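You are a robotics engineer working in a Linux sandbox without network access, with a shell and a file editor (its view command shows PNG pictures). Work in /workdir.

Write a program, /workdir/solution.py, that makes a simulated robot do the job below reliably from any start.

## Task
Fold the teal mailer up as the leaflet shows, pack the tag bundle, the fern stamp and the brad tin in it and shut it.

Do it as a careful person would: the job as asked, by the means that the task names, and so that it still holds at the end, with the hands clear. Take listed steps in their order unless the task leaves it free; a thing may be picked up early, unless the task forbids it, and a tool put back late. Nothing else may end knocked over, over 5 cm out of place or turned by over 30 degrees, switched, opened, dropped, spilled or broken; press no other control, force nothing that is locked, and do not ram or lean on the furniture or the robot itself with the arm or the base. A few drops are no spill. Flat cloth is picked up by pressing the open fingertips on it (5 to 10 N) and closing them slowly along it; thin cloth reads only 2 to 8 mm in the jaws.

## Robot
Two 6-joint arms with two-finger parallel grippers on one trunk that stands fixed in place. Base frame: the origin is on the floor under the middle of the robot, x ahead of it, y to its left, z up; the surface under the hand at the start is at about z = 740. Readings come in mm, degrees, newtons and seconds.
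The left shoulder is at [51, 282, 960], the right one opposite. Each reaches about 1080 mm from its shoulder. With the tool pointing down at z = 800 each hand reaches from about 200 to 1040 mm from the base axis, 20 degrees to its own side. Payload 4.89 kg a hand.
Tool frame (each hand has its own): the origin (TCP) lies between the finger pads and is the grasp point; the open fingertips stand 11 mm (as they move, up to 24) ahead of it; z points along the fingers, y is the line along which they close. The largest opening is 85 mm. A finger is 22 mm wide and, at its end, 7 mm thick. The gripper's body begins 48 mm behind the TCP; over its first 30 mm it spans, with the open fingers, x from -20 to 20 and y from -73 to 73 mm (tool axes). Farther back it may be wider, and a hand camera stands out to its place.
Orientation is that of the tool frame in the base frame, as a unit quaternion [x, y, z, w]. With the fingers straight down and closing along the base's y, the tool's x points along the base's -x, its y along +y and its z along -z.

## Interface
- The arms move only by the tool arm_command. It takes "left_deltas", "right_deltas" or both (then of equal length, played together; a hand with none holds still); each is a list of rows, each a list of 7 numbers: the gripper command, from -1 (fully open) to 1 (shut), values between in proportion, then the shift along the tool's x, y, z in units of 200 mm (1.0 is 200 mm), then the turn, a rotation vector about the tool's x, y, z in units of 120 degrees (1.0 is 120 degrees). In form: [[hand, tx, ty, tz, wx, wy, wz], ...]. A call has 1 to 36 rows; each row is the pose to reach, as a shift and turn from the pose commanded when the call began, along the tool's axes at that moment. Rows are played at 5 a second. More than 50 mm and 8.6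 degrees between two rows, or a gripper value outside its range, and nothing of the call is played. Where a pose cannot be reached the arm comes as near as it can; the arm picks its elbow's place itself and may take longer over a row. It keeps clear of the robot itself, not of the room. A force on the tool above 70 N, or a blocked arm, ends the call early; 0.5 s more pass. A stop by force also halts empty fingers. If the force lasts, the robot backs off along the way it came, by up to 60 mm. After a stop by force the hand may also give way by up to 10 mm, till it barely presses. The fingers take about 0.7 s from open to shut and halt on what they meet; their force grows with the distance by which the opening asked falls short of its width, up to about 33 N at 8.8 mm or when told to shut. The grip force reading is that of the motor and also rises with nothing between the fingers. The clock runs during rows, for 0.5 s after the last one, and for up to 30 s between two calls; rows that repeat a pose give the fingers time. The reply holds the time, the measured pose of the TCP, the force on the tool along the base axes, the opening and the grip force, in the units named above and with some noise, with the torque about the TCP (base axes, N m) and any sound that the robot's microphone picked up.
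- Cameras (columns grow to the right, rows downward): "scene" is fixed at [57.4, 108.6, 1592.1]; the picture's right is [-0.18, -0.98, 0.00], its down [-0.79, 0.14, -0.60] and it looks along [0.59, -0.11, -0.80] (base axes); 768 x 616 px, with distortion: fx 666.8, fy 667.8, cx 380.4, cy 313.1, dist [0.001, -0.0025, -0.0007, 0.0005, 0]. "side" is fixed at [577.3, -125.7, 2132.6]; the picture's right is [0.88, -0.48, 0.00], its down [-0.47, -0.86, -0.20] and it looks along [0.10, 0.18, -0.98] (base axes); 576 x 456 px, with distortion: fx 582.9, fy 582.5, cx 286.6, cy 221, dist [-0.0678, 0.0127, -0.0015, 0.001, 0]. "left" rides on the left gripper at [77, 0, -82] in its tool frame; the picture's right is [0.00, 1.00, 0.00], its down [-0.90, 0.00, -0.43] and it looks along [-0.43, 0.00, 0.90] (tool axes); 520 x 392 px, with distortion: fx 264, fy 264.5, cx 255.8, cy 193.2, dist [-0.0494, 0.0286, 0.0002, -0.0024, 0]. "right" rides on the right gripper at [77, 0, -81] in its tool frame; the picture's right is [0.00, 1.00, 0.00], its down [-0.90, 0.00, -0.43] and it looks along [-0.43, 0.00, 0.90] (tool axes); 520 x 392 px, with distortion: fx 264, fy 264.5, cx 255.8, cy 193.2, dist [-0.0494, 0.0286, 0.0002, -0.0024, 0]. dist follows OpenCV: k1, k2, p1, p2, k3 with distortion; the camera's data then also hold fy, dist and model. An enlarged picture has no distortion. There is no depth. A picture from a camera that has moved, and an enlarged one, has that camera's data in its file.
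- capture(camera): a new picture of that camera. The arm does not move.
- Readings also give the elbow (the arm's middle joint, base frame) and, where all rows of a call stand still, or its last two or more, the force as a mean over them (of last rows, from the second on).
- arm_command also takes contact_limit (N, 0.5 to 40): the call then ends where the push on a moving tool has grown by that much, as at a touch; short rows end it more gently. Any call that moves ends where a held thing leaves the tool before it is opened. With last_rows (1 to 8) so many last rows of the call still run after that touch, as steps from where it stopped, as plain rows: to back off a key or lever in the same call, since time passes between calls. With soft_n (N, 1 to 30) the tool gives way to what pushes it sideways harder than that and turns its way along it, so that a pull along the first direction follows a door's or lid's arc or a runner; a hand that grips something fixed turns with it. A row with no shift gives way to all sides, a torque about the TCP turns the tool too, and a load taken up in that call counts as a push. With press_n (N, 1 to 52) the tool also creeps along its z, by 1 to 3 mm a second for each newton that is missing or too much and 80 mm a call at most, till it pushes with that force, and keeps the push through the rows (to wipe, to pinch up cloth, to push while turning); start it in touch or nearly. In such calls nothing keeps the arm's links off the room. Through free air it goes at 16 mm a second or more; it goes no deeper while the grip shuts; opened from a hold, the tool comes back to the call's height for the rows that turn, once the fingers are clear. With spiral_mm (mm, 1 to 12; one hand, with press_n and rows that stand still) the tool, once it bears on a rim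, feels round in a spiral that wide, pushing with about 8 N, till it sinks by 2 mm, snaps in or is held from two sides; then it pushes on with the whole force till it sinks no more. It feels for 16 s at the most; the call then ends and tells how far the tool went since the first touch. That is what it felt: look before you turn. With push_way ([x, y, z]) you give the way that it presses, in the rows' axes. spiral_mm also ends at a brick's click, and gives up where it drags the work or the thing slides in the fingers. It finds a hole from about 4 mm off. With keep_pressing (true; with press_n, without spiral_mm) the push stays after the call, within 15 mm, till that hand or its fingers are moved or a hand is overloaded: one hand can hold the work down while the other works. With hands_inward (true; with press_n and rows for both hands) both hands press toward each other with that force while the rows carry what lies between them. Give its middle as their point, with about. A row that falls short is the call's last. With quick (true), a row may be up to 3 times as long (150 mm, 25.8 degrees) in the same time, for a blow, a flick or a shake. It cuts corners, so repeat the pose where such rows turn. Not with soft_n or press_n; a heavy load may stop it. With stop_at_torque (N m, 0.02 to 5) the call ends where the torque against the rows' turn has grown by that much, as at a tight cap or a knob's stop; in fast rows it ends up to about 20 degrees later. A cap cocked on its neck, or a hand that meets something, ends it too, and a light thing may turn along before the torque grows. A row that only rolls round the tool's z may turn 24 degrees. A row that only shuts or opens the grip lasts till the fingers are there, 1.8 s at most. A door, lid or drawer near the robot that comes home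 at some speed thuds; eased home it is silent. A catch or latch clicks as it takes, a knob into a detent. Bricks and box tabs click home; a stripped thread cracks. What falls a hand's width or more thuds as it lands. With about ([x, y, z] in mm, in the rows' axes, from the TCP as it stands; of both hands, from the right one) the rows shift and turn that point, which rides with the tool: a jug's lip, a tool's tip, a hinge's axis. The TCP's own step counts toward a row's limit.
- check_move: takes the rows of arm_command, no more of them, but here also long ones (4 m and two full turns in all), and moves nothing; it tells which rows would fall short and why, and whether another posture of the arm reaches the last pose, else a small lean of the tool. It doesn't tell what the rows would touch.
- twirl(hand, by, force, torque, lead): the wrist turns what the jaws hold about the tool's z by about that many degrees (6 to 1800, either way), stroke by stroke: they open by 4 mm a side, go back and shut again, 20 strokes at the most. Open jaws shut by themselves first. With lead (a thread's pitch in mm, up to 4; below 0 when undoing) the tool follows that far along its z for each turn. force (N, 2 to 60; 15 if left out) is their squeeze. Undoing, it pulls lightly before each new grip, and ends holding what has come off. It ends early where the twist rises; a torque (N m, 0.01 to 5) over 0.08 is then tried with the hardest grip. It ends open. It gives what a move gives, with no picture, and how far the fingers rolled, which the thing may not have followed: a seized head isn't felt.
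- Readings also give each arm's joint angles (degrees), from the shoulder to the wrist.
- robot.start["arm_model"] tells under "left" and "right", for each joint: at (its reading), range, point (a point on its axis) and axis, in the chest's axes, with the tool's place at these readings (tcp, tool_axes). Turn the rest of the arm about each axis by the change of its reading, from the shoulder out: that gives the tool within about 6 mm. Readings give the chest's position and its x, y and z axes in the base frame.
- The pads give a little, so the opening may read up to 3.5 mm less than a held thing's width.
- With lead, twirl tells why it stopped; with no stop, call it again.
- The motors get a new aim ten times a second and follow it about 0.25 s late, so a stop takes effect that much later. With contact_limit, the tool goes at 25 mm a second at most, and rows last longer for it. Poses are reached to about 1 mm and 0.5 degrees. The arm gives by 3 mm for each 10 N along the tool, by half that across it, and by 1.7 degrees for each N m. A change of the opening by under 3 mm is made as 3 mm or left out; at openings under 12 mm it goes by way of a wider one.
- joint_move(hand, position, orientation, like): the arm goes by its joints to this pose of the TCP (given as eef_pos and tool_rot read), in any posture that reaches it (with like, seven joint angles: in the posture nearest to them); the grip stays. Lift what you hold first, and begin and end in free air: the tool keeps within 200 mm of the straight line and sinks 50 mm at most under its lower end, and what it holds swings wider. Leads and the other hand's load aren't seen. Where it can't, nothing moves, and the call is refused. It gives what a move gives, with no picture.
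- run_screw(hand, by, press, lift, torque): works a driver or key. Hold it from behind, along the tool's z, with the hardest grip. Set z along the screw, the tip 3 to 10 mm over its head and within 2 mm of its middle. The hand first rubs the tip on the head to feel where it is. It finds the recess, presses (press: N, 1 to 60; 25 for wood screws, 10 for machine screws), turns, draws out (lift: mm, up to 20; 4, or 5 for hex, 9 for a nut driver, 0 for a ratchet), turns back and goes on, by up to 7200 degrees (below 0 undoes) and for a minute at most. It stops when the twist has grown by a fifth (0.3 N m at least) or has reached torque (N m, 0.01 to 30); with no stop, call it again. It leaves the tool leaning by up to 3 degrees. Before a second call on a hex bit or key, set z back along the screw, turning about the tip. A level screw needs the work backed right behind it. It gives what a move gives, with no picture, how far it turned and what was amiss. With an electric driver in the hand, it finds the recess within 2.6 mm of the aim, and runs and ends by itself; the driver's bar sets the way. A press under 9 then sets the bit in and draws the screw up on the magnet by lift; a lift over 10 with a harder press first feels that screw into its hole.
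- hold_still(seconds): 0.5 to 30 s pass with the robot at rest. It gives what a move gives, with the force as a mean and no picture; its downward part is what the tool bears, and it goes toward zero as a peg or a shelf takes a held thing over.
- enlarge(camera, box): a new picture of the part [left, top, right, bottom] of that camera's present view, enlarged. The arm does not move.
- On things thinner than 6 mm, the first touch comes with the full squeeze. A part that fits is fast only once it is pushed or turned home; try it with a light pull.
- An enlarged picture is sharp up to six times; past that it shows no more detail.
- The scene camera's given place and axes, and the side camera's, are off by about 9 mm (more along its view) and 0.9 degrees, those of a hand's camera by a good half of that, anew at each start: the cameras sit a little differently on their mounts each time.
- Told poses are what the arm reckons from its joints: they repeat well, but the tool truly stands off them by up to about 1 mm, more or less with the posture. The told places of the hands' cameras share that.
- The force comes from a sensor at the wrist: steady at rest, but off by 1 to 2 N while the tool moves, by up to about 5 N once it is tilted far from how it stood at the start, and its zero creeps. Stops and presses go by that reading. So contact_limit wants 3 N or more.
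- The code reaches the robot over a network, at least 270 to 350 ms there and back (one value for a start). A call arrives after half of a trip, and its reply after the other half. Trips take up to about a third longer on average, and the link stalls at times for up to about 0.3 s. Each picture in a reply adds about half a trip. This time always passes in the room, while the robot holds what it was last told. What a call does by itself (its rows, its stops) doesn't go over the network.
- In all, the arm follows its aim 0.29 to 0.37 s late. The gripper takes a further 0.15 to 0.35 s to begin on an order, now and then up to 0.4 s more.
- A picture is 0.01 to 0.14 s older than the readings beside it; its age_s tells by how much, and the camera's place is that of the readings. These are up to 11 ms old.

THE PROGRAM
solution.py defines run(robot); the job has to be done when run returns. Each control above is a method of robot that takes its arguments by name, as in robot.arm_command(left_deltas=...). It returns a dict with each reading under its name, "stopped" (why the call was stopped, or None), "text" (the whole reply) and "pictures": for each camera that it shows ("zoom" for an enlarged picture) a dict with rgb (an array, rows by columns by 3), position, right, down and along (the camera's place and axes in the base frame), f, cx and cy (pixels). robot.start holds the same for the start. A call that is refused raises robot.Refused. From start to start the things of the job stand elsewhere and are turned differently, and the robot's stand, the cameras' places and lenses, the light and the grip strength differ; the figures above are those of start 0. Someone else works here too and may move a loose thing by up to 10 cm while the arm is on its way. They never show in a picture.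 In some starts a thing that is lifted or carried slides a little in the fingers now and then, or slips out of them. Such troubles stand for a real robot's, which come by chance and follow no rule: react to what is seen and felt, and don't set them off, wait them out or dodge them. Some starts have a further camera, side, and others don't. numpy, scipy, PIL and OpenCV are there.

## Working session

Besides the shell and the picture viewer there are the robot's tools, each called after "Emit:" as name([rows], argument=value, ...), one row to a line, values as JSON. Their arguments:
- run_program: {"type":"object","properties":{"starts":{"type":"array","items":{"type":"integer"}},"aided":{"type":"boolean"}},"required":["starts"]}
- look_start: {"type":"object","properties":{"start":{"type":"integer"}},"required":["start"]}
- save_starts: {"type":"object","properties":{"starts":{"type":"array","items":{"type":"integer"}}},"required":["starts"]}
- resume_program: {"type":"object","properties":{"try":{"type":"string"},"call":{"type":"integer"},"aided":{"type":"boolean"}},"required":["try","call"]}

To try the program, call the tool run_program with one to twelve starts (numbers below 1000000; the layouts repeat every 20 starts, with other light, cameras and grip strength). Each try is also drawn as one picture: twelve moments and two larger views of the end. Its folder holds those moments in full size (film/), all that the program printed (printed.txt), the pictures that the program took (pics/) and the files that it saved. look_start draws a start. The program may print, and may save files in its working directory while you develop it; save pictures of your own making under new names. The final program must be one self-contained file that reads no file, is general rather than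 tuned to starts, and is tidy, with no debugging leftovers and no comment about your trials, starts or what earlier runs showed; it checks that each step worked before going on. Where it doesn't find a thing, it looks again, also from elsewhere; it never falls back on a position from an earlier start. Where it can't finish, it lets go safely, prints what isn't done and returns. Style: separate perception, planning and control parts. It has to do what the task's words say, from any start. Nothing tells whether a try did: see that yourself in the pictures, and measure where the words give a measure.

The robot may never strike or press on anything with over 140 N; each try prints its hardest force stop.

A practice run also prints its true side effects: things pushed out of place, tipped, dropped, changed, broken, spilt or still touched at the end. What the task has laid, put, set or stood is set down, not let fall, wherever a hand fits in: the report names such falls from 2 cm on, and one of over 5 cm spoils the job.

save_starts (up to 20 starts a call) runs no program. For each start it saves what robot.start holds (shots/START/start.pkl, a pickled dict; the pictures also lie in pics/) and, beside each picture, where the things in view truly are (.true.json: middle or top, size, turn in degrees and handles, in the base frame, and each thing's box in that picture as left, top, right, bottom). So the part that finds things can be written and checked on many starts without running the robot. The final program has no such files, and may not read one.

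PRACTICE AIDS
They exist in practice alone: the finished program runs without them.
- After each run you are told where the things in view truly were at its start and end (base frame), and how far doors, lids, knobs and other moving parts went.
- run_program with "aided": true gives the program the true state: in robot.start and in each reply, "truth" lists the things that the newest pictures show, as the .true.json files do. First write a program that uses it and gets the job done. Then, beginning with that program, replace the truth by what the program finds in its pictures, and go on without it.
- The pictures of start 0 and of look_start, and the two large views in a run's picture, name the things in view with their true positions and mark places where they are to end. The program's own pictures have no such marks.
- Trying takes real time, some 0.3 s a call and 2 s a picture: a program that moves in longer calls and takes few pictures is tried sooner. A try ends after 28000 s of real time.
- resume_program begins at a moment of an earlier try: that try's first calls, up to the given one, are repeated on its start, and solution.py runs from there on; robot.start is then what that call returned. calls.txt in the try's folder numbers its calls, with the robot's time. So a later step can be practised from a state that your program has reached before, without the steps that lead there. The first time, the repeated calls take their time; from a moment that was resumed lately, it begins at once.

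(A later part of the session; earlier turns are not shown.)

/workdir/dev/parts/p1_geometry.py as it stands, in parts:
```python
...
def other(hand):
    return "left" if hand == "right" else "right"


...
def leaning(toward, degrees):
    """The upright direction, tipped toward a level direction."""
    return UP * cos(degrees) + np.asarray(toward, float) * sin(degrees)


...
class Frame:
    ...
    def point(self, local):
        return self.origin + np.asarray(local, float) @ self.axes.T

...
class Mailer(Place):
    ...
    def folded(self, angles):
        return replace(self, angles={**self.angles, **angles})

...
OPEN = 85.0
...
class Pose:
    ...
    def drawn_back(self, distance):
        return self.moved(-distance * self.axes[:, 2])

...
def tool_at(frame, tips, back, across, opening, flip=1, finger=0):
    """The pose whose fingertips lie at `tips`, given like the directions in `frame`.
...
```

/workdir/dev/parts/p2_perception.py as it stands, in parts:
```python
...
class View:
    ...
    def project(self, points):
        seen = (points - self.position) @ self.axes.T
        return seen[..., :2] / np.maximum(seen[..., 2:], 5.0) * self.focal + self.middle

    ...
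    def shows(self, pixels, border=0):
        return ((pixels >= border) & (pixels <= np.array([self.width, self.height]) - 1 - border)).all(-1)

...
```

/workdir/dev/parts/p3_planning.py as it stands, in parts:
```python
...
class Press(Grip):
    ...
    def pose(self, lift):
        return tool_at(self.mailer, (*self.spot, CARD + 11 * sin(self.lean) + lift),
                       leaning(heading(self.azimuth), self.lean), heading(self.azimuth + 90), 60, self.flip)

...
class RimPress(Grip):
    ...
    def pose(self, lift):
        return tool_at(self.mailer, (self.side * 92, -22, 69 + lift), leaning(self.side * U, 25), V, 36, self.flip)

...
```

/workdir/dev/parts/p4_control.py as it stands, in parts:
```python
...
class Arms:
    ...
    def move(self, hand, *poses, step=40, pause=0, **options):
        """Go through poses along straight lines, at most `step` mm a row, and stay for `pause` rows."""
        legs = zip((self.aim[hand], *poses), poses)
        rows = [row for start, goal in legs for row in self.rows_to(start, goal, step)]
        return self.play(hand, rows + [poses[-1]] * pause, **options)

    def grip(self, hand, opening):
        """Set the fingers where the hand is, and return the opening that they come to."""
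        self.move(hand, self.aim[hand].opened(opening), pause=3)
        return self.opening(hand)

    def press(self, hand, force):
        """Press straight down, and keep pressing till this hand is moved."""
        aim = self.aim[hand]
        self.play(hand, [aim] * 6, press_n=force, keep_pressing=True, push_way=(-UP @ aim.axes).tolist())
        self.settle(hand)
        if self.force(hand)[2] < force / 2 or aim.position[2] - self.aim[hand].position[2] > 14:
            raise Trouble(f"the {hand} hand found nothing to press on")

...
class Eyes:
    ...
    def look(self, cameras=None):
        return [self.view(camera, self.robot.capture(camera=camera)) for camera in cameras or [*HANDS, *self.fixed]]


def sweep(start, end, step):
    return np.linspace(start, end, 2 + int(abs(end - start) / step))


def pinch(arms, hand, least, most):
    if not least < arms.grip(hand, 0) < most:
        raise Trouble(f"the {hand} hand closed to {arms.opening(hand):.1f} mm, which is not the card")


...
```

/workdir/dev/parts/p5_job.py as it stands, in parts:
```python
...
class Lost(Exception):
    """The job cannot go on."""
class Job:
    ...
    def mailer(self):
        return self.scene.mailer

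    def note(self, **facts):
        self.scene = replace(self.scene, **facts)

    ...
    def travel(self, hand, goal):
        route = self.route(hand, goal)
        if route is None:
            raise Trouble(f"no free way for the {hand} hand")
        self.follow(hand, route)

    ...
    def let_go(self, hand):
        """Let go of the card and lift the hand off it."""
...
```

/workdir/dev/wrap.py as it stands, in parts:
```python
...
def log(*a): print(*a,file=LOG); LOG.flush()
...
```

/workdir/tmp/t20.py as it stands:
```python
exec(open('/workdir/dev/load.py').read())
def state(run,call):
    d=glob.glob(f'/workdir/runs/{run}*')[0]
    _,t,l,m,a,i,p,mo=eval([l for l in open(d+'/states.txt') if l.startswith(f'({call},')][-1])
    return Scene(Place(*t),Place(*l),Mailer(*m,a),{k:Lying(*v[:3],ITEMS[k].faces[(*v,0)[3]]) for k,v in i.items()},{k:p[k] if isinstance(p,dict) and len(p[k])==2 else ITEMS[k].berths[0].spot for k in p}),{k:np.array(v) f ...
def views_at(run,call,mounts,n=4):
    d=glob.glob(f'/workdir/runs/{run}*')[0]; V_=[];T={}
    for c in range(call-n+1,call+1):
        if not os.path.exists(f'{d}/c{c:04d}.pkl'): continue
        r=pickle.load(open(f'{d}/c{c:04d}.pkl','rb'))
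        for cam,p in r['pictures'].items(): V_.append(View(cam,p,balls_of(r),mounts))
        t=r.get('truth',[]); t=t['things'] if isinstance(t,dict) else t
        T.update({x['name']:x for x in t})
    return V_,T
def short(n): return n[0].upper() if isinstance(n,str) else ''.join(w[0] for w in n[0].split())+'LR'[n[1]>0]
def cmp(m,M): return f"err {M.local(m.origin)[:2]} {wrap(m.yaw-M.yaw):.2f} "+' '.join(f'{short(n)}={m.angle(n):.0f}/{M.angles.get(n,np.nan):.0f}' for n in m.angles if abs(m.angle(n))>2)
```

```bash
cd /workdir; cat dev/wrap.py; cat dev/build.py; cat dev/x6.py 2>/dev/null || cat x6.py tmp/x6.py; cat tmp/t50.py; cat dev/last.sh; ls runs | tail -20
```

```text
# ---------------- development wrapper ----------------
import pickle,time as _time,traceback
THR=0.9
LOG=open('log.txt','w'); np.set_printoptions(precision=1,suppress=True,linewidth=200)
def log(*a): print(*a,file=LOG); LOG.flush()
def print(*a,_p=print,**k):
    _p(*a,**k)
    if 'file' not in k: _p(*a,file=LOG); LOG.flush()
class Proxy:
    def __init__(s,r): s.r=r; s.start=r.start; s.Refused=r.Refused; s.n=RESUME[0] if RESUME else 0; s.T={}; s.t=0; s.job=None; s.last={}; s.see(r.start)
    def see(s,r):
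        t=r.get('truth',[]); t=t['things'] if isinstance(t,dict) else t
        s.T.update({x['name']:x for x in t}); s.t=r.get('time_s',s.t)
    def __getattr__(s,k):
        def f(**kw):
            r=getattr(s.r,k)(**kw); s.n+=1; s.see(r)
            if r.get('stopped'): log(f'   #{s.n} STOP',r['stopped'][:110])
            for l in r['text'].split('\n'):
                if 'heard' in l or 'short' in l or 'reach' in l: log(f'   #{s.n}',l[:160])
            if 'would meet' in r['text'] and k=='arm_command':
                a,b=[body_balls(h,np.delete(np.array([r[h+'_joint angles']],float),2,1),[min(85,r[h+'_opening'])])[0] for h in HANDS]
                g=cdist(a[:,:3],b[:,:3])-a[:,3:]-b[:,3]; i,j=np.unravel_index(g.argmin(),g.shape); log('      gap',g.min().round(1),i,j,r['left_joint angles'],r['right_joint angles'])
            if VERBOSE and k!='capture' and s.job and s.job.mailer and re.search(VERBOSE,s.job.doing):
                m=s.job.mailer; h=[x for x in HANDS if x+'_deltas' in kw]; M=true_mailer(s.T); t=''
                for x in h:
                    P=Pose(np.array(r[x+'_eef_pos']),Rotation.from_quat(r[x+'_tool_rot']).as_matrix(),min(85,r[x+'_opening']))
                    t+=f"{x[0]} {m.local(P.tips())} o{r[x+'_opening']:.1f} F{np.array(r[x+'_contact_force'])@m.axes} M{np.array(r[x+'_moment'])@m.axes*10} oF{np.array(r[other(x)+'_contact_force'])@m.axes} oM{np.array(r[other(x)+'_moment'])@m.axes*10}"
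                if M:
                    t+=f' box{m.local(M.origin)[:2]}{wrap(M.yaw-m.yaw):.1f} '+' '.join(f'{short(n)}={a:.1f}' for n,a in M.angles.items() if abs(a-s.last.get(n,0))>THR)
                    s.last.update({n:a for n,a in M.angles.items() if abs(a-s.last.get(n,0))>THR})
                    for it in ITEMS:
                        if it in s.job.doing and it in s.T: t+=f" {m.local(s.T[it]['centre'])} {wrap(s.T[it]['yaw']-m.yaw):.0f} {s.T[it]['tilt']}"
                log(f'      .{s.n}',t)
            if k=='capture' and SAVE: pickle.dump({**s.job.arms.reply,**r},open(f'c{s.n:04d}.pkl','wb'))
            return r
        return f
NAMES={'front wall':'front','back wall':'back','lid':'lid','tuck flap':'tuck'}
for _s,_n in ((-1,'left'),(1,'right')): NAMES.update({_n+' front ear':('front ear',_s),_n+' back ear':('back ear',_s),_n+' lid wing':('wing',_s),_n+' outer wall':('outer',_s),_n+' wall top':('top',_s),_n+' inner wall':('inner',_s)})
def short(n): return n[0].upper() if isinstance(n,str) else ''.join(w[0] for w in n[0].split())+'LR'[n[1]>0]
def true_mailer(T):
    A=[];B=[]
    for k,p in {'teal mailer':(0,0),'teal mailer front wall':(0,-51.5),'teal mailer back wall':(0,51.5),'teal mailer left outer wall':(-88.2,0),'teal mailer right outer wall':(88.2,0)}.items():
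        if k in T: A.append(p); B.append(T[k].get('pivot',T[k]['centre'])[:2])
    if not A: return None
    ax=[np.degrees(np.arctan2(T[k]['axis'][1],T[k]['axis'][0]))+d for k,d in (('teal mailer back wall',0),('teal mailer front wall',180),('teal mailer left outer wall',-90),('teal mailer right outer wall',90)) if k in T]
    if 'teal mailer' in T: ax.append(T['teal mailer']['yaw'])
    yaw=ax[0]+np.mean([wrap(a-ax[0]) for a in ax]); c=(np.array(B)-np.array(A)@turn(UP,yaw)[:2,:2].T).mean(0)
    return Mailer(c[0],c[1],yaw,{v:T['teal mailer '+k]['now'] for k,v in NAMES.items() if 'teal mailer '+k in T})
class DevJob(Job):
    def __init__(s,robot): s.p=robot; s.doing=''; s.count=0; Job.__init__(s,robot); robot.job=s
    def report(s,tag,full=True):
        m=s.mailer; M=true_mailer(s.p.T); e=''
        if M: e=f'err {M.local(m.origin)[:2]} {wrap(m.yaw-M.yaw):.1f} '
        if full: e+=' '.join(f'{short(n)}={m.angle(n):.0f}'+(f'/{M.angle(n):.0f}' if M and n in M.angles else '') for n in PANELS if abs(m.angle(n))>2 or (M and abs(M.angle(n))>2))
        log(f'{tag} #{s.p.n} t={s.p.t:.0f}',e)
    def locate(s,views,hinges=()):
        b=s.mailer; Job.locate(s,views,hinges); s.ov=overlap(views,s.mailer)
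    def aimed(s,grip):
        try: return Job.aimed(s,grip)
        finally: s.report(f'   aim moved={s.mailer.distance(grip.mailer):.1f} ov={s.ov:.2f}',isinstance(grip,(SideGrip,LidGrip)))
    def state(s):
        pl=lambda p:(round(float(p.x),2),round(float(p.y),2),round(float(p.yaw),2))
        open('states.txt','a').write(repr((s.p.n,pl(s.scene.table),pl(s.scene.leaflet),pl(s.mailer),{k:round(float(v),1) for k,v in s.mailer.angles.items()},{k:(*pl(v),ITEMS[k].faces.index(v.face)) for k,v in s.scene.items.items()},{k:tuple(map(float,v)) for k,v in s.scene.packed.items()},{k:[round(float(x),3) for x in v] for k,v in s.eyes.mounts.items()}))+'\n')
    def survey(s):
        if RESUME:
            _,t,l,m,a,i,p,mo=RESUME; s.scene=Scene(Place(*t),Place(*l),Mailer(*m,a),{k:Lying(*v[:3],ITEMS[k].faces[(*v,0)[3]]) for k,v in i.items()},p if isinstance(p,dict) else {k:ITEMS[k].berths[0].spot for k in p}); s.eyes.mounts.update({k:np.array(v) for k,v in mo.items()}); s.eyes.fixed=[k for k in mo if k not in HANDS]
            for h in HANDS:
                if s.arms.aim[h].opening>82: s.arms.aim[h]=s.arms.aim[h].opened(OPEN)
            return
        Job.survey(s); s.report('survey'); s.state()
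        log('   mounts',{k:v for k,v in s.eyes.mounts.items()})
    def inspect(s,expected):
        Job.inspect(s,expected); s.report(f'  inspect ov={s.ov:.2f}'); s.state()
        M=true_mailer(s.p.T)
        if M and 'pack' in s.doing: log('   packed',[(M.local(s.p.T[k]['centre']),round(wrap(s.p.T[k]['yaw']-M.yaw)),s.p.T[k]['tilt']) for k in ITEMS if k in s.scene.packed and k in s.p.T])
    def do(s,plan):
        s.doing=str(plan.step or 'slide'); s.count+=1
        if (UNTIL and re.search(UNTIL,s.doing)) or s.count>STEPS: raise Lost('until')
        log(f'{plan.step or "slide to "+str(np.array([*s.scene.table.local(plan.work.places[-1].origin)[:2],wrap(plan.work.places[-1].yaw-s.scene.table.yaw)]))} [{plan.hand} slack {plan.slack:.0f}] #{s.p.n} real={_time.time()-T0:.0f}')
        Job.do(s,plan)
_run=run; _Job=Job
def run(robot):
    global T0
    T0=_time.time(); job=DevJob(Proxy(robot))
    try:
        job.survey(); job.work(); print('DONE')
    except Exception as e:
        print('ENDED',repr(e)[:200]); log(traceback.format_exc()[-900:] if not isinstance(e,Lost) else '')
def begin(robot,doing='x'):
    global T0
    T0=_time.time(); job=DevJob(Proxy(robot)); job.survey(); job.doing=doing
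    return job
def usetruth(job):
    job.eyes.look(); M=true_mailer(job.p.T); job.note(mailer=replace(M,angles={**job.mailer.angles,**M.angles}))
#!/usr/bin/env python3
"""build.py [final] [run=NNN call=N] [save] [until=text]"""
import sys,glob
a=dict((x.split('=',1)+[True])[:2] for x in sys.argv[1:])
s=''.join(open(f).read().rstrip('\n')+'\n\n\n' for f in sorted(glob.glob('/workdir/dev/parts/p*.py'))).rstrip('\n')+'\n'
if 'final' not in a:
    R=None
    if 'run' in a:
        d=glob.glob(f"/workdir/runs/{a['run']}*")[0]
        R=[l.strip() for l in open(d+'/states.txt') if l.startswith(f"({a['call']},")][-1]
        if 'at' in a: R='('+a['at']+R[R.index(','):]
    s+=f"\nRESUME={R}\nSAVE={'save' in a}\nUNTIL={a.get('until')!r}\nVERBOSE={a.get('v')!r}\nSTEPS={a.get('steps',99)}\n"+open('/workdir/dev/wrap.py').read()
    if 'extra' in a: s+=open('/workdir/dev/'+a['extra']).read()
compile(s,'solution.py','exec'); open('/workdir/solution.py','w').write(s)

def raise_back_wall(arms, hand, ear):
    angle = ear.mailer.angle("back")
    for stroke, (*_, end, rest) in enumerate(ear.STROKES):
        arms.move(hand, ear.pose(stroke, angle, 35).drawn_back(12), ear.pose(stroke, angle, 35), step=25)
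        pinch(arms, hand, 1, 6)
        if rest:
            arms.move(hand, *(ear.pose(stroke, a, 0) for a in sweep(angle, end, 5)))
            arms.move(hand, *(ear.pose(stroke, a, 0) for a in sweep(end, rest, 6)))
            arms.grip(hand, 35)
            arms.move(hand, arms.aim[hand].drawn_back(12))
            angle = rest
        else:
            for a in sweep(angle, end, 5):
                log('a',a); arms.move(hand, ear.pose(stroke, a, 0))
    arms.press(hand, 20)
    arms.robot.job.let_go(other(hand))
    arms.robot.job.eyes.look()
    for c in ('scene','side'):
        if c in arms.robot.job.eyes.fixed:
            v=arms.robot.job.eyes.look([c])[0]; p=v.project(ear.mailer.point((ear.side*85,0,50))); h=110*v.focal[0]/np.linalg.norm(v.position-ear.mailer.origin)
            arms.robot.enlarge(camera=c,box=[int(x) for x in (p[0]-h,p[1]-h,p[0]+h,p[1]+h)])
    raise Lost('x')
exec(open('/workdir/tmp/t20.py').read())
for run in sys.argv[1:]:
    L=open(f'/workdir/runs/{run}/log.txt').read(); c0=int(re.search(r'^raise the back.*?#(\d+)',L,re.M).group(1))
    o=[]
    for f in sorted(glob.glob(f'/workdir/runs/{run}/c0*.pkl')):
        c=int(f[-8:-4])
        if not c0+15<c<c0+70: continue
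        r=pickle.load(open(f,'rb')); t=r['truth']; t=t['things'] if isinstance(t,dict) else t; T={x['name']:x for x in t}
        if 'teal mailer back wall' in T and (not o or c-o[-1][0]>5): o.append((c,T['teal mailer back wall']['now'],np.round(r['left_contact_force']).tolist(),np.round(r['left_moment'],2).tolist(),r['left_opening'],r['left_grasp_force']))
    print(run,o)
#!/bin/bash
cd /workdir; R=$(ls -d runs/* | tail -1); echo $R; cat $R/log.txt; tail -8 $R/printed.txt
060_start50
060_start51
061_start51
062_start51
063_start48
064_start51
065_start48
066_start52
066_start53
066_start54
066_start55
066_start56
066_start57
066_start58
066_start59
066_start62
066_start64
066_start68
066_start70
067_start64
```

View /workdir/runs/067_start64/pics/296_zoom.png

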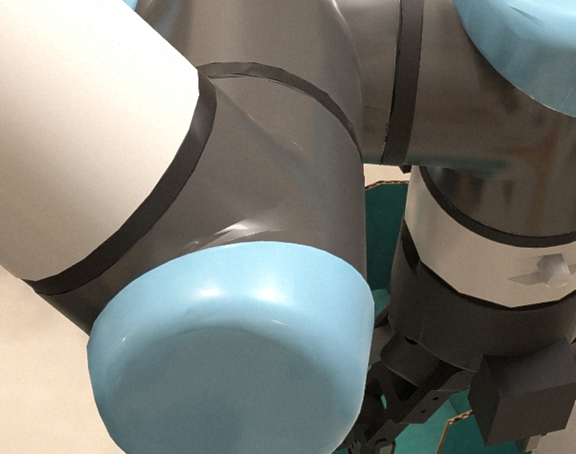

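```bash
cd /workdir; cut -c1-230 runs/067_start64/log.txt; ls runs/067_start64/pics | tail; ls runs/067_start64/film
```

```text
raise the back wall and roll a side wall in [left slack 18] #208 real=7
      .209 l [-87.2 112.3 125.2] o34.7 F[-0.1 -1.1  1. ] M[ 1.9 -0.4  0.6] oF[-3.1 -2.6 -1.7] oM[ 3.2 -2.7 -2. ] box[-0.4 -0.5]0.1 F=89.4 feL=86.0 beL=88.7 feR=86.9 beR=89.2
      .210 l [-84.3 113.7  87.5] o34.7 F[-0.8 -0.6  0.5] M[ 0.9 -1.5  1. ] oF[-3.2 -2.7 -1.4] oM[ 3.2 -2.9 -2. ] box[-0.4 -0.5]0.1 
      .211 r [134.6   0.9  97. ] o60.0 F[-2.2 -2.  -0.9] M[ 2.3 -2.1 -0.6] oF[-0.8 -0.8  0.5] oM[ 1.1 -1.6  1. ] box[-0.4 -0.5]0.1 
   aim moved=0.8 ov=0.96 #215 t=621 err [0.5 0.1] 0.1 
      .216 r [135.2  -0.4  10.5] o60.0 F[-2.  -1.9 -0.7] M[ 2.3 -1.9 -0.6] oF[-0.7 -0.7  0.5] oM[ 1.  -1.4  1. ] box[-0.5 -0.1]-0.1 
      .217 r [135.2  -0.2   5.4] o65.1 F[-8.1 -3.6 28.1] M[-0.8 -1.7  0.1] oF[-0.8 -1.   0.2] oM[ 1.1 -1.6  0.9] box[-0.5 -0.1]-0.1 tR=1.2
   aim moved=0.8 ov=0.95 #221 t=628 err [-0.   0.3] 0.1 
      .222 l [-85.4  79.6  13.9] o34.7 F[-0.2 -0.4  0.1] M[ 0.4 -0.7  0.4] oF[-8.2 -4.1 28.3] oM[-0.2 -2.2 -0.3] box[ 0.  -0.3]-0.1 
      .223 l [-84.4  78.9  13.2] o3.2 F[ 2.5 -1.7  0.4] M[ 1.6 -2.1  0.4] oF[-8.3 -4.  28.5] oM[-0.3 -2.5 -0.4] box[ 0.  -0.3]-0.1 
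      .224 l [-84.9  59.8  31.5] o2.8 F[ 1.5  2.8 -1.3] M[-1.7  1.  -1.3] oF[-6.7 -4.3 28.3] oM[-0.1 -2.4  2.3] box[-0.2 -1.6]0.3 B=45.4
      .225 l [-84.9  72.2  22.5] o3.2 F[ 1.3 -2.3 -0.2] M[ 0.4 -0.9  0.4] oF[-3.7 -4.6 28.5] oM[-1.4 -3.5 -1.5] box[ 0.2 -2.1]0.5 B=13.4
      .226 l [-85.5  73.1  23.7] o34.7 F[-0.3 -0.8  0.3] M[ 1.1 -0.4  0. ] oF[-3.1 -3.8 28.2] oM[-1.8 -2.9 -1.3] box[ 0.2 -2.1]0.5 
      .227 l [-85.8  73.8  35.3] o34.7 F[-0.1 -0.5  0. ] M[ 0.6 -0.2  0. ] oF[-3.  -3.7 28. ] oM[-1.8 -2.7 -1.6] box[ 0.2 -2.1]0.5 
      .228 l [-85.6  59.9  24.9] o34.7 F[-0.8 -1.6  0.6] M[ 2.3 -1.4  0.9] oF[-3.5 -4.2 28.5] oM[-1.6 -3.3 -1.1] box[ 0.2 -2.1]0.5 
      .229 l [-85.2  59.6  24.2] o3.2 F[ 0.6 -1.6  0.3] M[ 2.  -2.4  2.1] oF[-3.3 -4.  28.2] oM[-1.5 -3.1 -1.3] box[ 0.2 -2.1]0.5 beL=89.7
      .230 l [-84.8  39.2  25.1] o3.2 F[0.6 2.1 5.8] M[0.5 0.8 0.1] oF[-3.5 -3.9 28.2] oM[-1.4 -3.3 -1.1] box[ 0.2 -2.1]0.5 B=62.3
      .231 l [-85.2  55.5  25.1] o3.2 F[-1.4  0.6  0.2] M[ 2.9 -1.5  2.3] oF[-3.1 -4.9 28.3] oM[-1.4 -3.2  0.8] box[ 0.3 -2.9]0.8 B=19.6
      .232 l [-85.8  55.6  25.4] o34.7 F[-0.7 -1.2  0.6] M[ 1.9 -1.2  0.5] oF[-2.7 -4.6 28.3] oM[-0.9 -3.4  0.7] box[ 0.4 -2.7]0.8 beL=88.7
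      .233 l [-85.3  59.   37.5] o34.7 F[-0.4 -0.7  0.2] M[ 0.9 -0.8  0.2] oF[-2.6 -4.4 28.1] oM[-1.4 -3.4  0.4] box[ 0.4 -2.7]0.8 
      .234 l [-85.2  43.4  28.7] o34.7 F[-0.7 -1.1  1. ] M[ 1.9 -1.5  0.9] oF[-2.6 -4.5 27.9] oM[-1.3 -2.9  0.5] box[ 0.4 -2.7]0.8 
      .235 l [-85.2  42.6  27.9] o3.2 F[-0.4 -1.1  1.1] M[ 1.9 -2.1  2.1] oF[-2.7 -4.5 28.1] oM[-1.  -3.5  0.4] box[ 0.4 -2.7]0.8 beL=89.8
a 32.0
      .236 l [-85.2  42.6  27.9] o3.2 F[-0.3 -0.8  1.3] M[ 1.9 -1.9  1.9] oF[-2.8 -4.6 28.2] oM[-0.9 -3.4  0.1] box[ 0.4 -2.7]0.8 
a 36.583333333333336
      .237 l [-85.1  40.5  27.5] o3.2 F[-0.  -1.4  3.1] M[ 1.1 -1.1  1.4] oF[-2.3 -4.5 28.5] oM[-1.  -2.9  0.1] box[ 0.4 -2.7]0.8 B=24.1
a 41.166666666666664
      .238 l [-85.3  38.7  26.8] o3.2 F[ 0.4 -0.7  3.1] M[-0.1 -0.5  0.9] oF[-2.5 -4.4 28.3] oM[-1.5 -3.3  0.3] box[ 0.4 -2.7]0.8 B=28.7
a 45.75
      .239 l [-84.9  36.7  26.1] o3.2 F[-0.4 -2.1  4.1] M[-1.3 -1.7  1.2] oF[-2.2 -4.3 27.9] oM[-1.2 -2.7 -0.1] box[ 0.4 -2.7]0.8 B=33.0
a 50.33333333333333
      .240 l [-85.2  35.   25.4] o3.2 F[-1.  -1.6  3.1] M[-1.8 -0.6  1.2] oF[-2.3 -4.2 27.9] oM[-1.1 -3.  -0.3] box[ 0.4 -2.7]0.8 B=37.5
a 54.916666666666664
      .241 l [-84.9  33.2  24.4] o3.2 F[-0.2 -0.9  5.5] M[-0.7 -0.8  0.6] oF[-2.6 -4.4 28.1] oM[-0.9 -3.  -0.4] box[ 0.4 -2.5]0.8 B=42.0
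a 59.5
      .242 l [-84.8  31.5  23.4] o3.2 F[-0.4 -2.   5. ] M[-2.  -0.6  0.5] oF[-2.3 -4.3 28.1] oM[-1.1 -3.1 -0.7] box[ 0.4 -2.5]0.8 B=46.5
a 64.08333333333333
      .243 l [-84.9  30.3  22. ] o3.2 F[ 0.6 -1.1  6.8] M[-1.3  0.   0.3] oF[-2.2 -4.3 28.1] oM[-1.  -3.2 -0.6] box[ 0.4 -2.5]0.8 B=51.1
a 68.66666666666666
      .244 l [-84.6  28.8  20.5] o3.2 F[ 0.1 -1.1  5.8] M[-0.9  0.3  0.5] oF[-2.4 -4.3 28.1] oM[-0.7 -3.6 -0.9] box[ 0.4 -2.3]0.8 B=55.6
a 73.25
      .245 l [-84.5  27.6  19.2] o3.2 F[-0.2  0.6  6.9] M[-1.5  0.3  0.4] oF[-2.1 -3.8 28. ] oM[-1.2 -3.3 -1.3] box[ 0.4 -2.3]0.8 B=60.4
a 77.83333333333333
      .246 l [-84.5  26.2  17.4] o3.2 F[-0.2 -0.4  8.2] M[-0.7  0.8  0.1] oF[-2.1 -3.8 27.5] oM[-1.1 -2.8 -1.3] box[ 0.4 -2.3]0.8 B=64.9
a 82.41666666666666
      .247 l [-84.6  25.5  15.6] o2.8 F[ 2.2 -1.9  8.5] M[-0.9  0.3 -0.5] oF[-2.2 -4.  27.7] oM[-0.9 -2.8 -1.5] box[ 0.4 -2.1]0.8 B=69.3
a 87.0
      .248 l [-84.6  24.6  14. ] o2.8 F[ 0.1 -1.8  9. ] M[-2.9  0.8 -0.1] oF[-2.1 -4.  28. ] oM[-1.1 -3.2 -1.3] box[ 0.4 -2.1]0.8 B=73.3
      .249 l [-84.6  24.6  14. ] o3.2 F[-2.2 -3.8 19.9] M[-3.9  1.2  0. ] oF[-1.9 -3.6 27.4] oM[-1.1 -3.  -1.3] box[ 0.4 -2.1]0.8 
   #250 STOP stopped in row 4 (right hand): the held thing left the tool; the commanded pose is now the measured one
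      .250 r [136.1  -1.1  43.5] o60.0 F[-2.1 -1.6 -0.9] M[ 2.  -1.8 -0.9] oF[-2.9 -4.3 20. ] oM[-3.6  1.   0.1] box[ 0.4 -2.1]0.8 
      .251 r [135.5  -0.4  94.6] o60.0 F[-1.7 -1.7 -0.4] M[ 2.1 -1.7 -0.6] oF[-2.  -4.  20.2] oM[-3.8  1.6  0.5] box[ 1.  -2.5]1.0 
      .257  box[ 1.  -2.5]0.7 
      .259  box[ 1.  -2.5]0.7 
ENDED Lost('x')

292_side.json
292_side.png
293_scene.json
293_scene.png
294_zoom.json
294_zoom.png
295_side.json
295_side.png
296_zoom.json
296_zoom.png
00_0s.png
01_56s.png
02_82s.png
03_124s.png
04_165s.png
05_223s.png
06_268s.png
07_346s.png
08_435s.png
09_566s.png
10_629s.png
11_688s.png
```

```bash
cd /workdir; cat tmp/t20.py; OMP_NUM_THREADS=1 python3 tmp/t50.py 066_start52 066_start53 066_start54 066_start55 066_start56 066_start57 066_start58 066_start59 066_start62 066_start68 066_start70 | cut -c1-420; grep -h -A1 '^raise the back' runs/066_*/log.txt | grep raise
```

```text
exec(open('/workdir/dev/load.py').read())
def state(run,call):
    d=glob.glob(f'/workdir/runs/{run}*')[0]
    _,t,l,m,a,i,p,mo=eval([l for l in open(d+'/states.txt') if l.startswith(f'({call},')][-1])
    return Scene(Place(*t),Place(*l),Mailer(*m,a),{k:Lying(*v[:3],ITEMS[k].faces[(*v,0)[3]]) for k,v in i.items()},{k:p[k] if isinstance(p,dict) and len(p[k])==2 else ITEMS[k].berths[0].spot for k in p}),{k:np.array(v) for k,v in mo.items()}
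def views_at(run,call,mounts,n=4):
    d=glob.glob(f'/workdir/runs/{run}*')[0]; V_=[];T={}
    for c in range(call-n+1,call+1):
        if not os.path.exists(f'{d}/c{c:04d}.pkl'): continue
        r=pickle.load(open(f'{d}/c{c:04d}.pkl','rb'))
        for cam,p in r['pictures'].items(): V_.append(View(cam,p,balls_of(r),mounts))
        t=r.get('truth',[]); t=t['things'] if isinstance(t,dict) else t
        T.update({x['name']:x for x in t})
    return V_,T
def short(n): return n[0].upper() if isinstance(n,str) else ''.join(w[0] for w in n[0].split())+'LR'[n[1]>0]
def cmp(m,M): return f"err {M.local(m.origin)[:2]} {wrap(m.yaw-M.yaw):.2f} "+' '.join(f'{short(n)}={m.angle(n):.0f}/{M.angles.get(n,np.nan):.0f}' for n in m.angles if abs(m.angle(n))>2)
066_start52 [(250, 78.7, [0.0, 4.0, 20.0], [-0.76, 0.83, -0.1], 2.8, 21.8), (268, 88.9, [-2.0, 1.0, 21.0], [0.29, 0.12, 0.04], 2.8, 21.6)]
066_start53 [(363, 79.1, [4.0, 4.0, 19.0], [-0.65, 1.08, -0.09], 2.8, 27.9), (381, 88.9, [-2.0, -1.0, 19.0], [0.16, 0.08, 0.13], 2.8, 27.8)]
066_start54 [(244, 78.3, [-1.0, 3.0, 19.0], [-0.83, 0.75, -0.23], 2.9, 38.8), (262, 82.4, [-5.0, 2.0, 21.0], [0.18, -0.53, -0.05], 2.9, 38.9)]
066_start55 [(243, 77.0, [2.0, 5.0, 19.0], [-1.02, 0.79, -0.11], 2.6, 23.1), (261, 85.8, [-4.0, -1.0, 19.0], [0.02, -0.02, -0.01], 3.3, 23.1)]
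066_start56 [(281, 79.0, [2.0, 2.0, 19.0], [-0.34, 1.04, -0.05], 2.7, 28.4), (299, 89.3, [-2.0, 0.0, 19.0], [0.34, -0.15, 0.15], 2.7, 29.2)]
066_start57 [(243, 90.0, [-4.0, 0.0, 20.0], [0.03, -0.56, 0.02], 2.9, 22.4), (261, 90.1, [-4.0, 1.0, 20.0], [0.03, -0.39, 0.02], 2.9, 22.6)]
066_start58 [(243, 83.5, [-3.0, 0.0, 20.0], [-0.13, 0.28, 0.09], 2.8, 16.3), (261, 83.6, [-2.0, 3.0, 20.0], [-0.17, 0.27, 0.06], 2.8, 15.6)]
066_start59 [(249, 75.9, [2.0, 2.0, 21.0], [-0.3, 0.71, -0.02], 2.9, 19.0), (267, 86.8, [-2.0, -2.0, 19.0], [0.28, -0.07, 0.13], 3.2, 19.5)]
066_start62 [(233, 80.8, [0.0, 2.0, 20.0], [-0.4, 1.25, -0.09], 2.9, 33.8), (251, 84.5, [-5.0, 1.0, 20.0], [0.58, -0.54, 0.19], 3.2, 33.4)]
066_start68 [(281, 87.7, [-2.0, -0.0, 20.0], [0.16, -0.02, 0.1], 3.2, 22.5), (299, 87.8, [-2.0, 2.0, 20.0], [0.14, 0.06, 0.06], 2.9, 22.0)]
066_start70 [(250, 88.5, [-4.0, -0.0, 21.0], [0.05, -0.39, -0.07], 2.8, 21.0), (268, 88.6, [-3.0, 2.0, 21.0], [0.09, -0.37, -0.08], 2.8, 20.8)]
raise the back wall and roll a side wall in [left slack 28] #217 real=634
raise the back wall and roll a side wall in [left slack 28] #330 real=812
raise the back wall and roll a side wall in [left slack 26] #211 real=645
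raise the back wall and roll a side wall in [left slack 23] #210 real=594
raise the back wall and roll a side wall in [left slack 28] #248 real=722
raise the back wall and roll a side wall in [left slack 26] #210 real=623
raise the back wall and roll a side wall in [left slack 28] #210 real=617
raise the back wall and roll a side wall in [right slack 28] #325 real=824
raise the back wall and roll a side wall in [right slack 25] #376 real=945
raise the back wall and roll a side wall in [right slack 28] #403 real=995
raise the back wall and roll a side wall in [right slack 28] #451 real=1103
raise the back wall and roll a side wall in [left slack 28] #215 real=642
raise the back wall and roll a side wall in [right slack 28] #340 real=888
raise the back wall and roll a side wall in [left slack 9] #413 real=1072
raise the back wall and roll a side wall in [left slack 28] #200 real=616
raise the back wall and roll a side wall in [left slack 18] #208 real=644
raise the back wall and roll a side wall in [left slack 15] #304 real=832
raise the back wall and roll a side wall in [right slack 22] #344 real=930
raise the back wall and roll a side wall in [left slack 28] #247 real=678
raise the back wall and roll a side wall in [left slack 22] #217 real=660
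```

```bash
cd /workdir; cat > dev/x6.py <<'EOF'

def raise_back_wall(arms, hand, ear):
    angle = ear.mailer.angle("back"); job=arms.robot.job
    for stroke, (*_, end, rest) in enumerate(ear.STROKES):
        arms.move(hand, ear.pose(stroke, angle, 35).drawn_back(12), ear.pose(stroke, angle, 35), step=25)
        pinch(arms, hand, 1, 6)
        if rest:
            arms.move(hand, *(ear.pose(stroke, a, 0) for a in sweep(angle, end, 5)))
            arms.move(hand, *(ear.pose(stroke, a, 0) for a in sweep(end, rest, 6)))
            arms.grip(hand, 35)
            arms.move(hand, arms.aim[hand].drawn_back(12))
            job.eyes.look()
            angle = rest
        else:
            arms.move(hand, *(ear.pose(stroke, a, 0) for a in sweep(angle, 65, 5)))
            for a in sweep(69, end, 4):
                log('a',a); arms.move(hand, ear.pose(stroke, a, 0))
    arms.press(hand, 20)
    job.eyes.look()
    o=other(hand); job.let_go(o); job.note(mailer=job.mailer.folded({'back':88}))
    for fl in (1,-1):
        try:
            job.travel(o,tool_at(job.mailer,(-ear.side*170,-20,150),leaning(-ear.side*U,35),V,OPEN,fl*ear.side))
        except Trouble as t: log(t); continue
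        v=job.eyes.look([o])[0]; p=v.project(ear.mailer.point((ear.side*85,-20,60))); h=90*v.focal[0]/np.linalg.norm(v.position-ear.mailer.point((ear.side*85,-20,60)))
        log(p,h)
        if v.shows(p,20): arms.robot.enlarge(camera=o,box=[int(x) for x in (max(0,p[0]-h),max(0,p[1]-h),min(519,p[0]+h),min(391,p[1]+h))])
    raise Lost('x')
EOF
python3 dev/build.py save run=066_start52 call=217 v=raise extra=x6.py
```

```text
(no output)
```

Emit:
resume_program(try="066_start52", call=217, aided=true)

```text
start 52: the program ran to its end; ended at 782 s after 56 calls; force stops 0; side effects: swap box is still touched; swap box left back ear is still touched; swap box left side is still touched; swap box left front ear is still touched; picture: runs/068_start52/film.png
truly, at the start (base frame, mm): teal mailer middle [544.0, 195.0, 741.0], turned -36.0 degrees; tag bundle middle [848.0, -159.0, 748.0], turned -147.0 degrees; teal mailer inside top [546.0, 198.0, 743.0], turned -36.0 degrees; fern stamp middle [808.0, 9.0, 748.0], turned -70.0 degrees; brad tin middle [681.0, -74.0, 748.0], turned -47.0 degrees; teal mailer lid middle [643.0, 331.0, 741.0], turned to -0.0 degrees (shut 90.0, open 0.0); teal mailer tuck flap middle [690.0, 395.0, 741.0], turned to -0.0 degrees (shut 90.0, open 0.0); teal mailer left lid wing middle [561.0, 390.0, 741.0], turned to 0.0 degrees (shut 90.0, open 0.0); teal mailer back wall middle [594.0, 264.0, 741.0], turned to -0.0 degrees (shut 90.0, open 0.0); teal mailer right lid wing middle [725.0, 270.0, 741.0], turned to 0.0 degrees (shut 90.0, open 0.0); teal mailer left back ear middle [506.0, 326.0, 741.0], turned to 0.0 degrees (shut 90.0, open 0.0); teal mailer right back ear middle [680.0, 199.0, 741.0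], turned to 0.0 degrees (shut 90.0, open 0.0); teal mailer left outer wall middle [445.0, 267.0, 741.0], turned to -0.0 degrees (shut 90.0, open 0.0); teal mailer right outer wall middle [642.0, 123.0, 741.0], turned to -0.0 degrees (shut 90.0, open 0.0); teal mailer left wall top middle [415.0, 289.0, 741.0], turned to -0.0 degrees (shut 90.0, open 0.0); teal mailer right wall top middle [672.0, 101.0, 741.0], turned to -0.0 degrees (shut 90.0, open 0.0)
truly, at the end (base frame, mm): teal mailer middle [491.0, 184.0, 742.0], turned -34.0 degrees; tag bundle middle [848.0, -159.0, 748.0], turned -147.0 degrees; teal mailer inside top [494.0, 187.0, 743.0], turned -34.0 degrees; fern stamp middle [808.0, 9.0, 748.0], turned -70.0 degrees; brad tin middle [681.0, -74.0, 748.0], turned -47.0 degrees; teal mailer left back ear middle [437.0, 256.0, 773.0], turned to 89.3 degrees (shut 90.0, open 0.0); teal mailer left front ear middle [403.0, 208.0, 774.0], turned to 87.0 degrees (shut 90.0, open 0.0); teal mailer left outer wall middle [391.0, 253.0, 742.0], turned to 0.3 degrees (shut 90.0, open 0.0); teal mailer left wall top middle [360.0, 274.0, 742.0], turned to -0.0 degrees (shut 90.0, open 0.0); teal mailer back wall middle [520.0, 227.0, 775.0], turned to 90.0 degrees (shut 90.0, open 0.0); teal mailer left lid wing middle [436.0, 284.0, 858.0], turned to 0.1 degrees (shut 90.0, open 0.0); teal mailer front wall middle [462.0, 141.0, 775.0], turned to 88.4 degrees (shut 90.0, open 0.0); teal mailer right lid wing middle [604.0, 170.0, 859.0], turned to -1.3 degrees (shut 90.0, open 0.0); teal mailer left inner wall middle [331.0, 294.0, 742.0], turned to -0.0 degrees (shut 90.0, open 0.0); teal mailer lid middle [520.0, 227.0, 859.0], turned to -0.3 degrees (shut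 90.0, open 0.0); teal mailer right front ear middle [546.0, 111.0, 775.0], turned to 86.6 degrees (shut 90.0, open 0.0)
truly, parts that move: teal mailer lid turns from 90 (shut) to 0 (open) degrees: -0 at the start, -0.3 to -0 on the way, -0.3 at the end; teal mailer tuck flap turns from 90 (shut) to 0 (open) degrees: -0 at the start, -0 to -0 on the way, -0 at the end; teal mailer left lid wing turns from 90 (shut) to 0 (open) degrees: 0 at the start, 0 to 0.1 on the way, 0.1 at the end; teal mailer back wall turns from 90 (shut) to 0 (open) degrees: -0 at the start, -0 to 90 on the way, 90 at the end; teal mailer right lid wing turns from 90 (shut) to 0 (open) degrees: 0 at the start, -1.3 to 0.1 on the way, -1.3 at the end; teal mailer left back ear turns from 90 (shut) to 0 (open) degrees: 0 at the start, 0 to 170 on the way, 89.3 at the end; teal mailer right back ear turns from 90 (shut) to 0 (open) degrees: 0 at the start, 0 to 169.2 on the way, 89.1 at the end; teal mailer left outer wall turns from 90 (shut) to 0 (open) degrees: -0 at the start, -0 to 0.3 on the way, 0.3 at the end
ENDED Lost('x')
```

```bash
cd /workdir; cut -c1-200 runs/068_start52/log.txt | sed 's/oF.*box/box/'; ls runs/068_start52/pics | tail -12
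```

```text
raise the back wall and roll a side wall in [left slack 28] #217 real=0
      .218 l [-85.7 109.7 126.1] o35.3 F[-0.2 -0.4  0.8] M[ 0.9 -0.8  0.7] box[-0.2 -0.1]0.1 F=89.1 feL=86.2 beL=89.6 feR=86.7 beR=89.2
      .219 l [-84.1 113.5  87.3] o35.3 F[-0.5 -0.5  1.2] M[ 1.2 -1.6  0.8] box[-0.2 -0.1]0.1 
      .220 r [135.2  -0.1  96.9] o59.9 F[0.5 0.6 0.9] M[-1.3  0.4  0.1] box[-0.2 -0.1]0.1 
   aim moved=0.5 ov=0.97 #224 t=695 err [ 0.2 -0. ] -0.2 
      .225 r [134.3  -0.3  10.7] o59.9 F[0.6 0.  1.3] M[-0.5  0.2 -0.1] box[-0.2  0. ]0.2 
      .226 r [134.4   0.5   5.9] o63.3 F[-4.7 -3.6 26.7] M[-4.5  0.9  0.2] box[-0.2  0. ]0.2 tR=1.0
   aim moved=1.4 ov=0.95 #230 t=702 err [-0.9 -0.4] -0.3 
      .231 l [-84.8  79.5  15.2] o35.3 F[ 0.  -0.7  1. ] M[ 1.5 -0.9  0.6] box[0.9 0.4]0.3 
      .232 l [-84.3  78.7  13.8] o2.8 F[ 2.7 -1.   0.9] M[ 1.2 -1.6  1.1] box[0.9 0.4]0.3 
      .233 l [-84.4  58.3  31.6] o2.8 F[ 2.7  1.6 -0.6] M[-3.1  1.5 -1. ] box[0.9 0.4]0.3 B=52.4
      .234 l [-84.6  72.4  23.7] o3.1 F[ 1.9 -2.1  0.2] M[-0.9 -0.9  0.3] box[1.  0.2]0.3 B=20.5
      .235 l [-85.1  72.9  24.5] o34.7 F[-0.1  0.2  0.3] M[-0.3 -0.3  0.3] box[0.9 0.4]0.3 
      .236 l [-85.6  74.3  36. ] o34.7 F[-0.  -0.3 -0.1] M[ 0.3 -0.1  0.2] box[0.9 0.4]0.3 
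      .241 l [-85.4  60.1  25.9] o34.7 F[-0.1 -0.8  0.8] M[ 1.4 -0.7  0.6] box[1.  0.2]0.3 
      .242 l [-84.7  59.6  24.4] o2.8 F[ 2.3 -1.5  0.7] M[ 1.1 -2.2  1.4] box[1.  0.2]0.3 
      .243 l [-84.1  38.3  22.2] o2.8 F[ 4.   0.5 -0.8] M[-2.6  1.6 -1. ] box[1.1 0.5]0.3 B=73.5
      .244 l [-84.6  54.8  26. ] o2.8 F[ 1.8 -1.   2.5] M[ 0.7 -1.6  0.7] box[1.3 0.2]0.5 B=30.7
      .245 l [-85.2  56.   27.2] o34.7 F[-0.3 -0.8  0.7] M[ 1.3 -1.   0.6] box[1.3 0.2]0.5 
      .246 l [-85.3  58.5  38.4] o34.7 F[ 0.1 -0.5  0.1] M[ 0.7 -0.3  0.1] box[1.3 0.2]0.5 
      .251 l [-85.3  43.6  29.9] o34.7 F[0.  0.1 0.5] M[-0.  -1.   0.6] box[1.3 0.2]0.5 
      .252 l [-84.8  42.9  28.8] o3.1 F[1.5 0.7 0.9] M[ 1.  -2.6  1.3] box[1.3 0.2]0.9 
      .253 l [-84.2  30.2  20.1] o2.8 F[ 1.7 -0.   2.1] M[-2.2  0.2 -0.1] box[1.3 0.2]0.5 B=63.2
a 69.0
      .254 l [-84.2  28.6  18.7] o2.8 F[3.3 1.  0.5] M[-1.4 -0.3 -0.5] box[1.3 0.2]0.5 B=67.1
a 72.6
      .255 l [-84.4  27.6  17.1] o3.1 F[2.1 0.6 2. ] M[-1.3  0.5 -0.3] box[1.3 0.2]0.5 B=70.7
a 76.2
      .256 l [-84.4  26.8  15.6] o3.1 F[2.6 2.3 1.7] M[-2.   0.2 -1.1] box[1.3 0.2]0.7 B=74.4
a 79.8
      .257 l [-84.3  25.6  14.2] o3.1 F[3.3 1.4 1.6] M[-1.7 -0.1 -1.2] box[1.3 0.2]0.9 B=78.0
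a 83.4
      .258 l [-84.4  24.9  12.4] o3.1 F[ 2.8 -0.3  2.4] M[-2.8  1.4 -0.8] box[1.3 0.2]0.9 B=81.5
a 87.0
      .259 l [-84.3  24.1  10.9] o3.1 F[ 2.  -0.6  3.3] M[-2.2  1.9 -0.6] box[1.3 0.2]0.9 B=85.2
      .260 l [-84.   24.    9.7] o2.8 F[-0.8 -2.7 17.8] M[2.6 2.8 0.3] box[1.3 0.2]0.9 B=87.5
   #265 STOP stopped in row 4 (right hand): the held thing left the tool; the commanded pose is now the measured one
      .265 r [135.3  -0.9  57.4] o59.9 F[ 0.9 -0.2  0.2] M[-0.   1.4 -0.4] box[1.3 0.2]0.9 B=89.7
      .266 r [135.1   1.3  95.3] o59.9 F[ 0.6 -0.5  0.6] M[ 0.3  0.8 -0.4] box[1.6 0.1]1.1 
      .267 r [165.6 -22.9 143.1] o84.8 F[ 0.9 -0.4  0.6] M[-0.1  0.7 -0.5] box[1.4 0.5]1.1 wR=-1.3
      .268 r [170.5 -20.2 149.5] o84.8 F[ 1.  -0.   0.9] M[-0.6  0.4 -0.3] box[1.4 0.5]1.1 
[259.3 242.1] 58.972677763266084
      .270  box[1.4 0.5]1.1 
      .271 r [169.8 -19.8 149.6] o84.8 F[1.5 0.3 0.9] M[-0.9  1.3 -0.1] box[1.4 0.5]0.8 
      .272 r [169.7 -20.3 149.7] o84.8 F[ 1.6 -0.1  1.2] M[-0.7  1.1 -0.4] box[1.4 0.5]0.8 
[266.2 -18. ] 71.03882347064817
ENDED Lost('x')

301_right.json
301_right.png
302_scene.json
302_scene.png
303_side.json
303_side.png
308_right.json
308_right.png
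309_zoom.json
309_zoom.png
312_right.json
312_right.png
```

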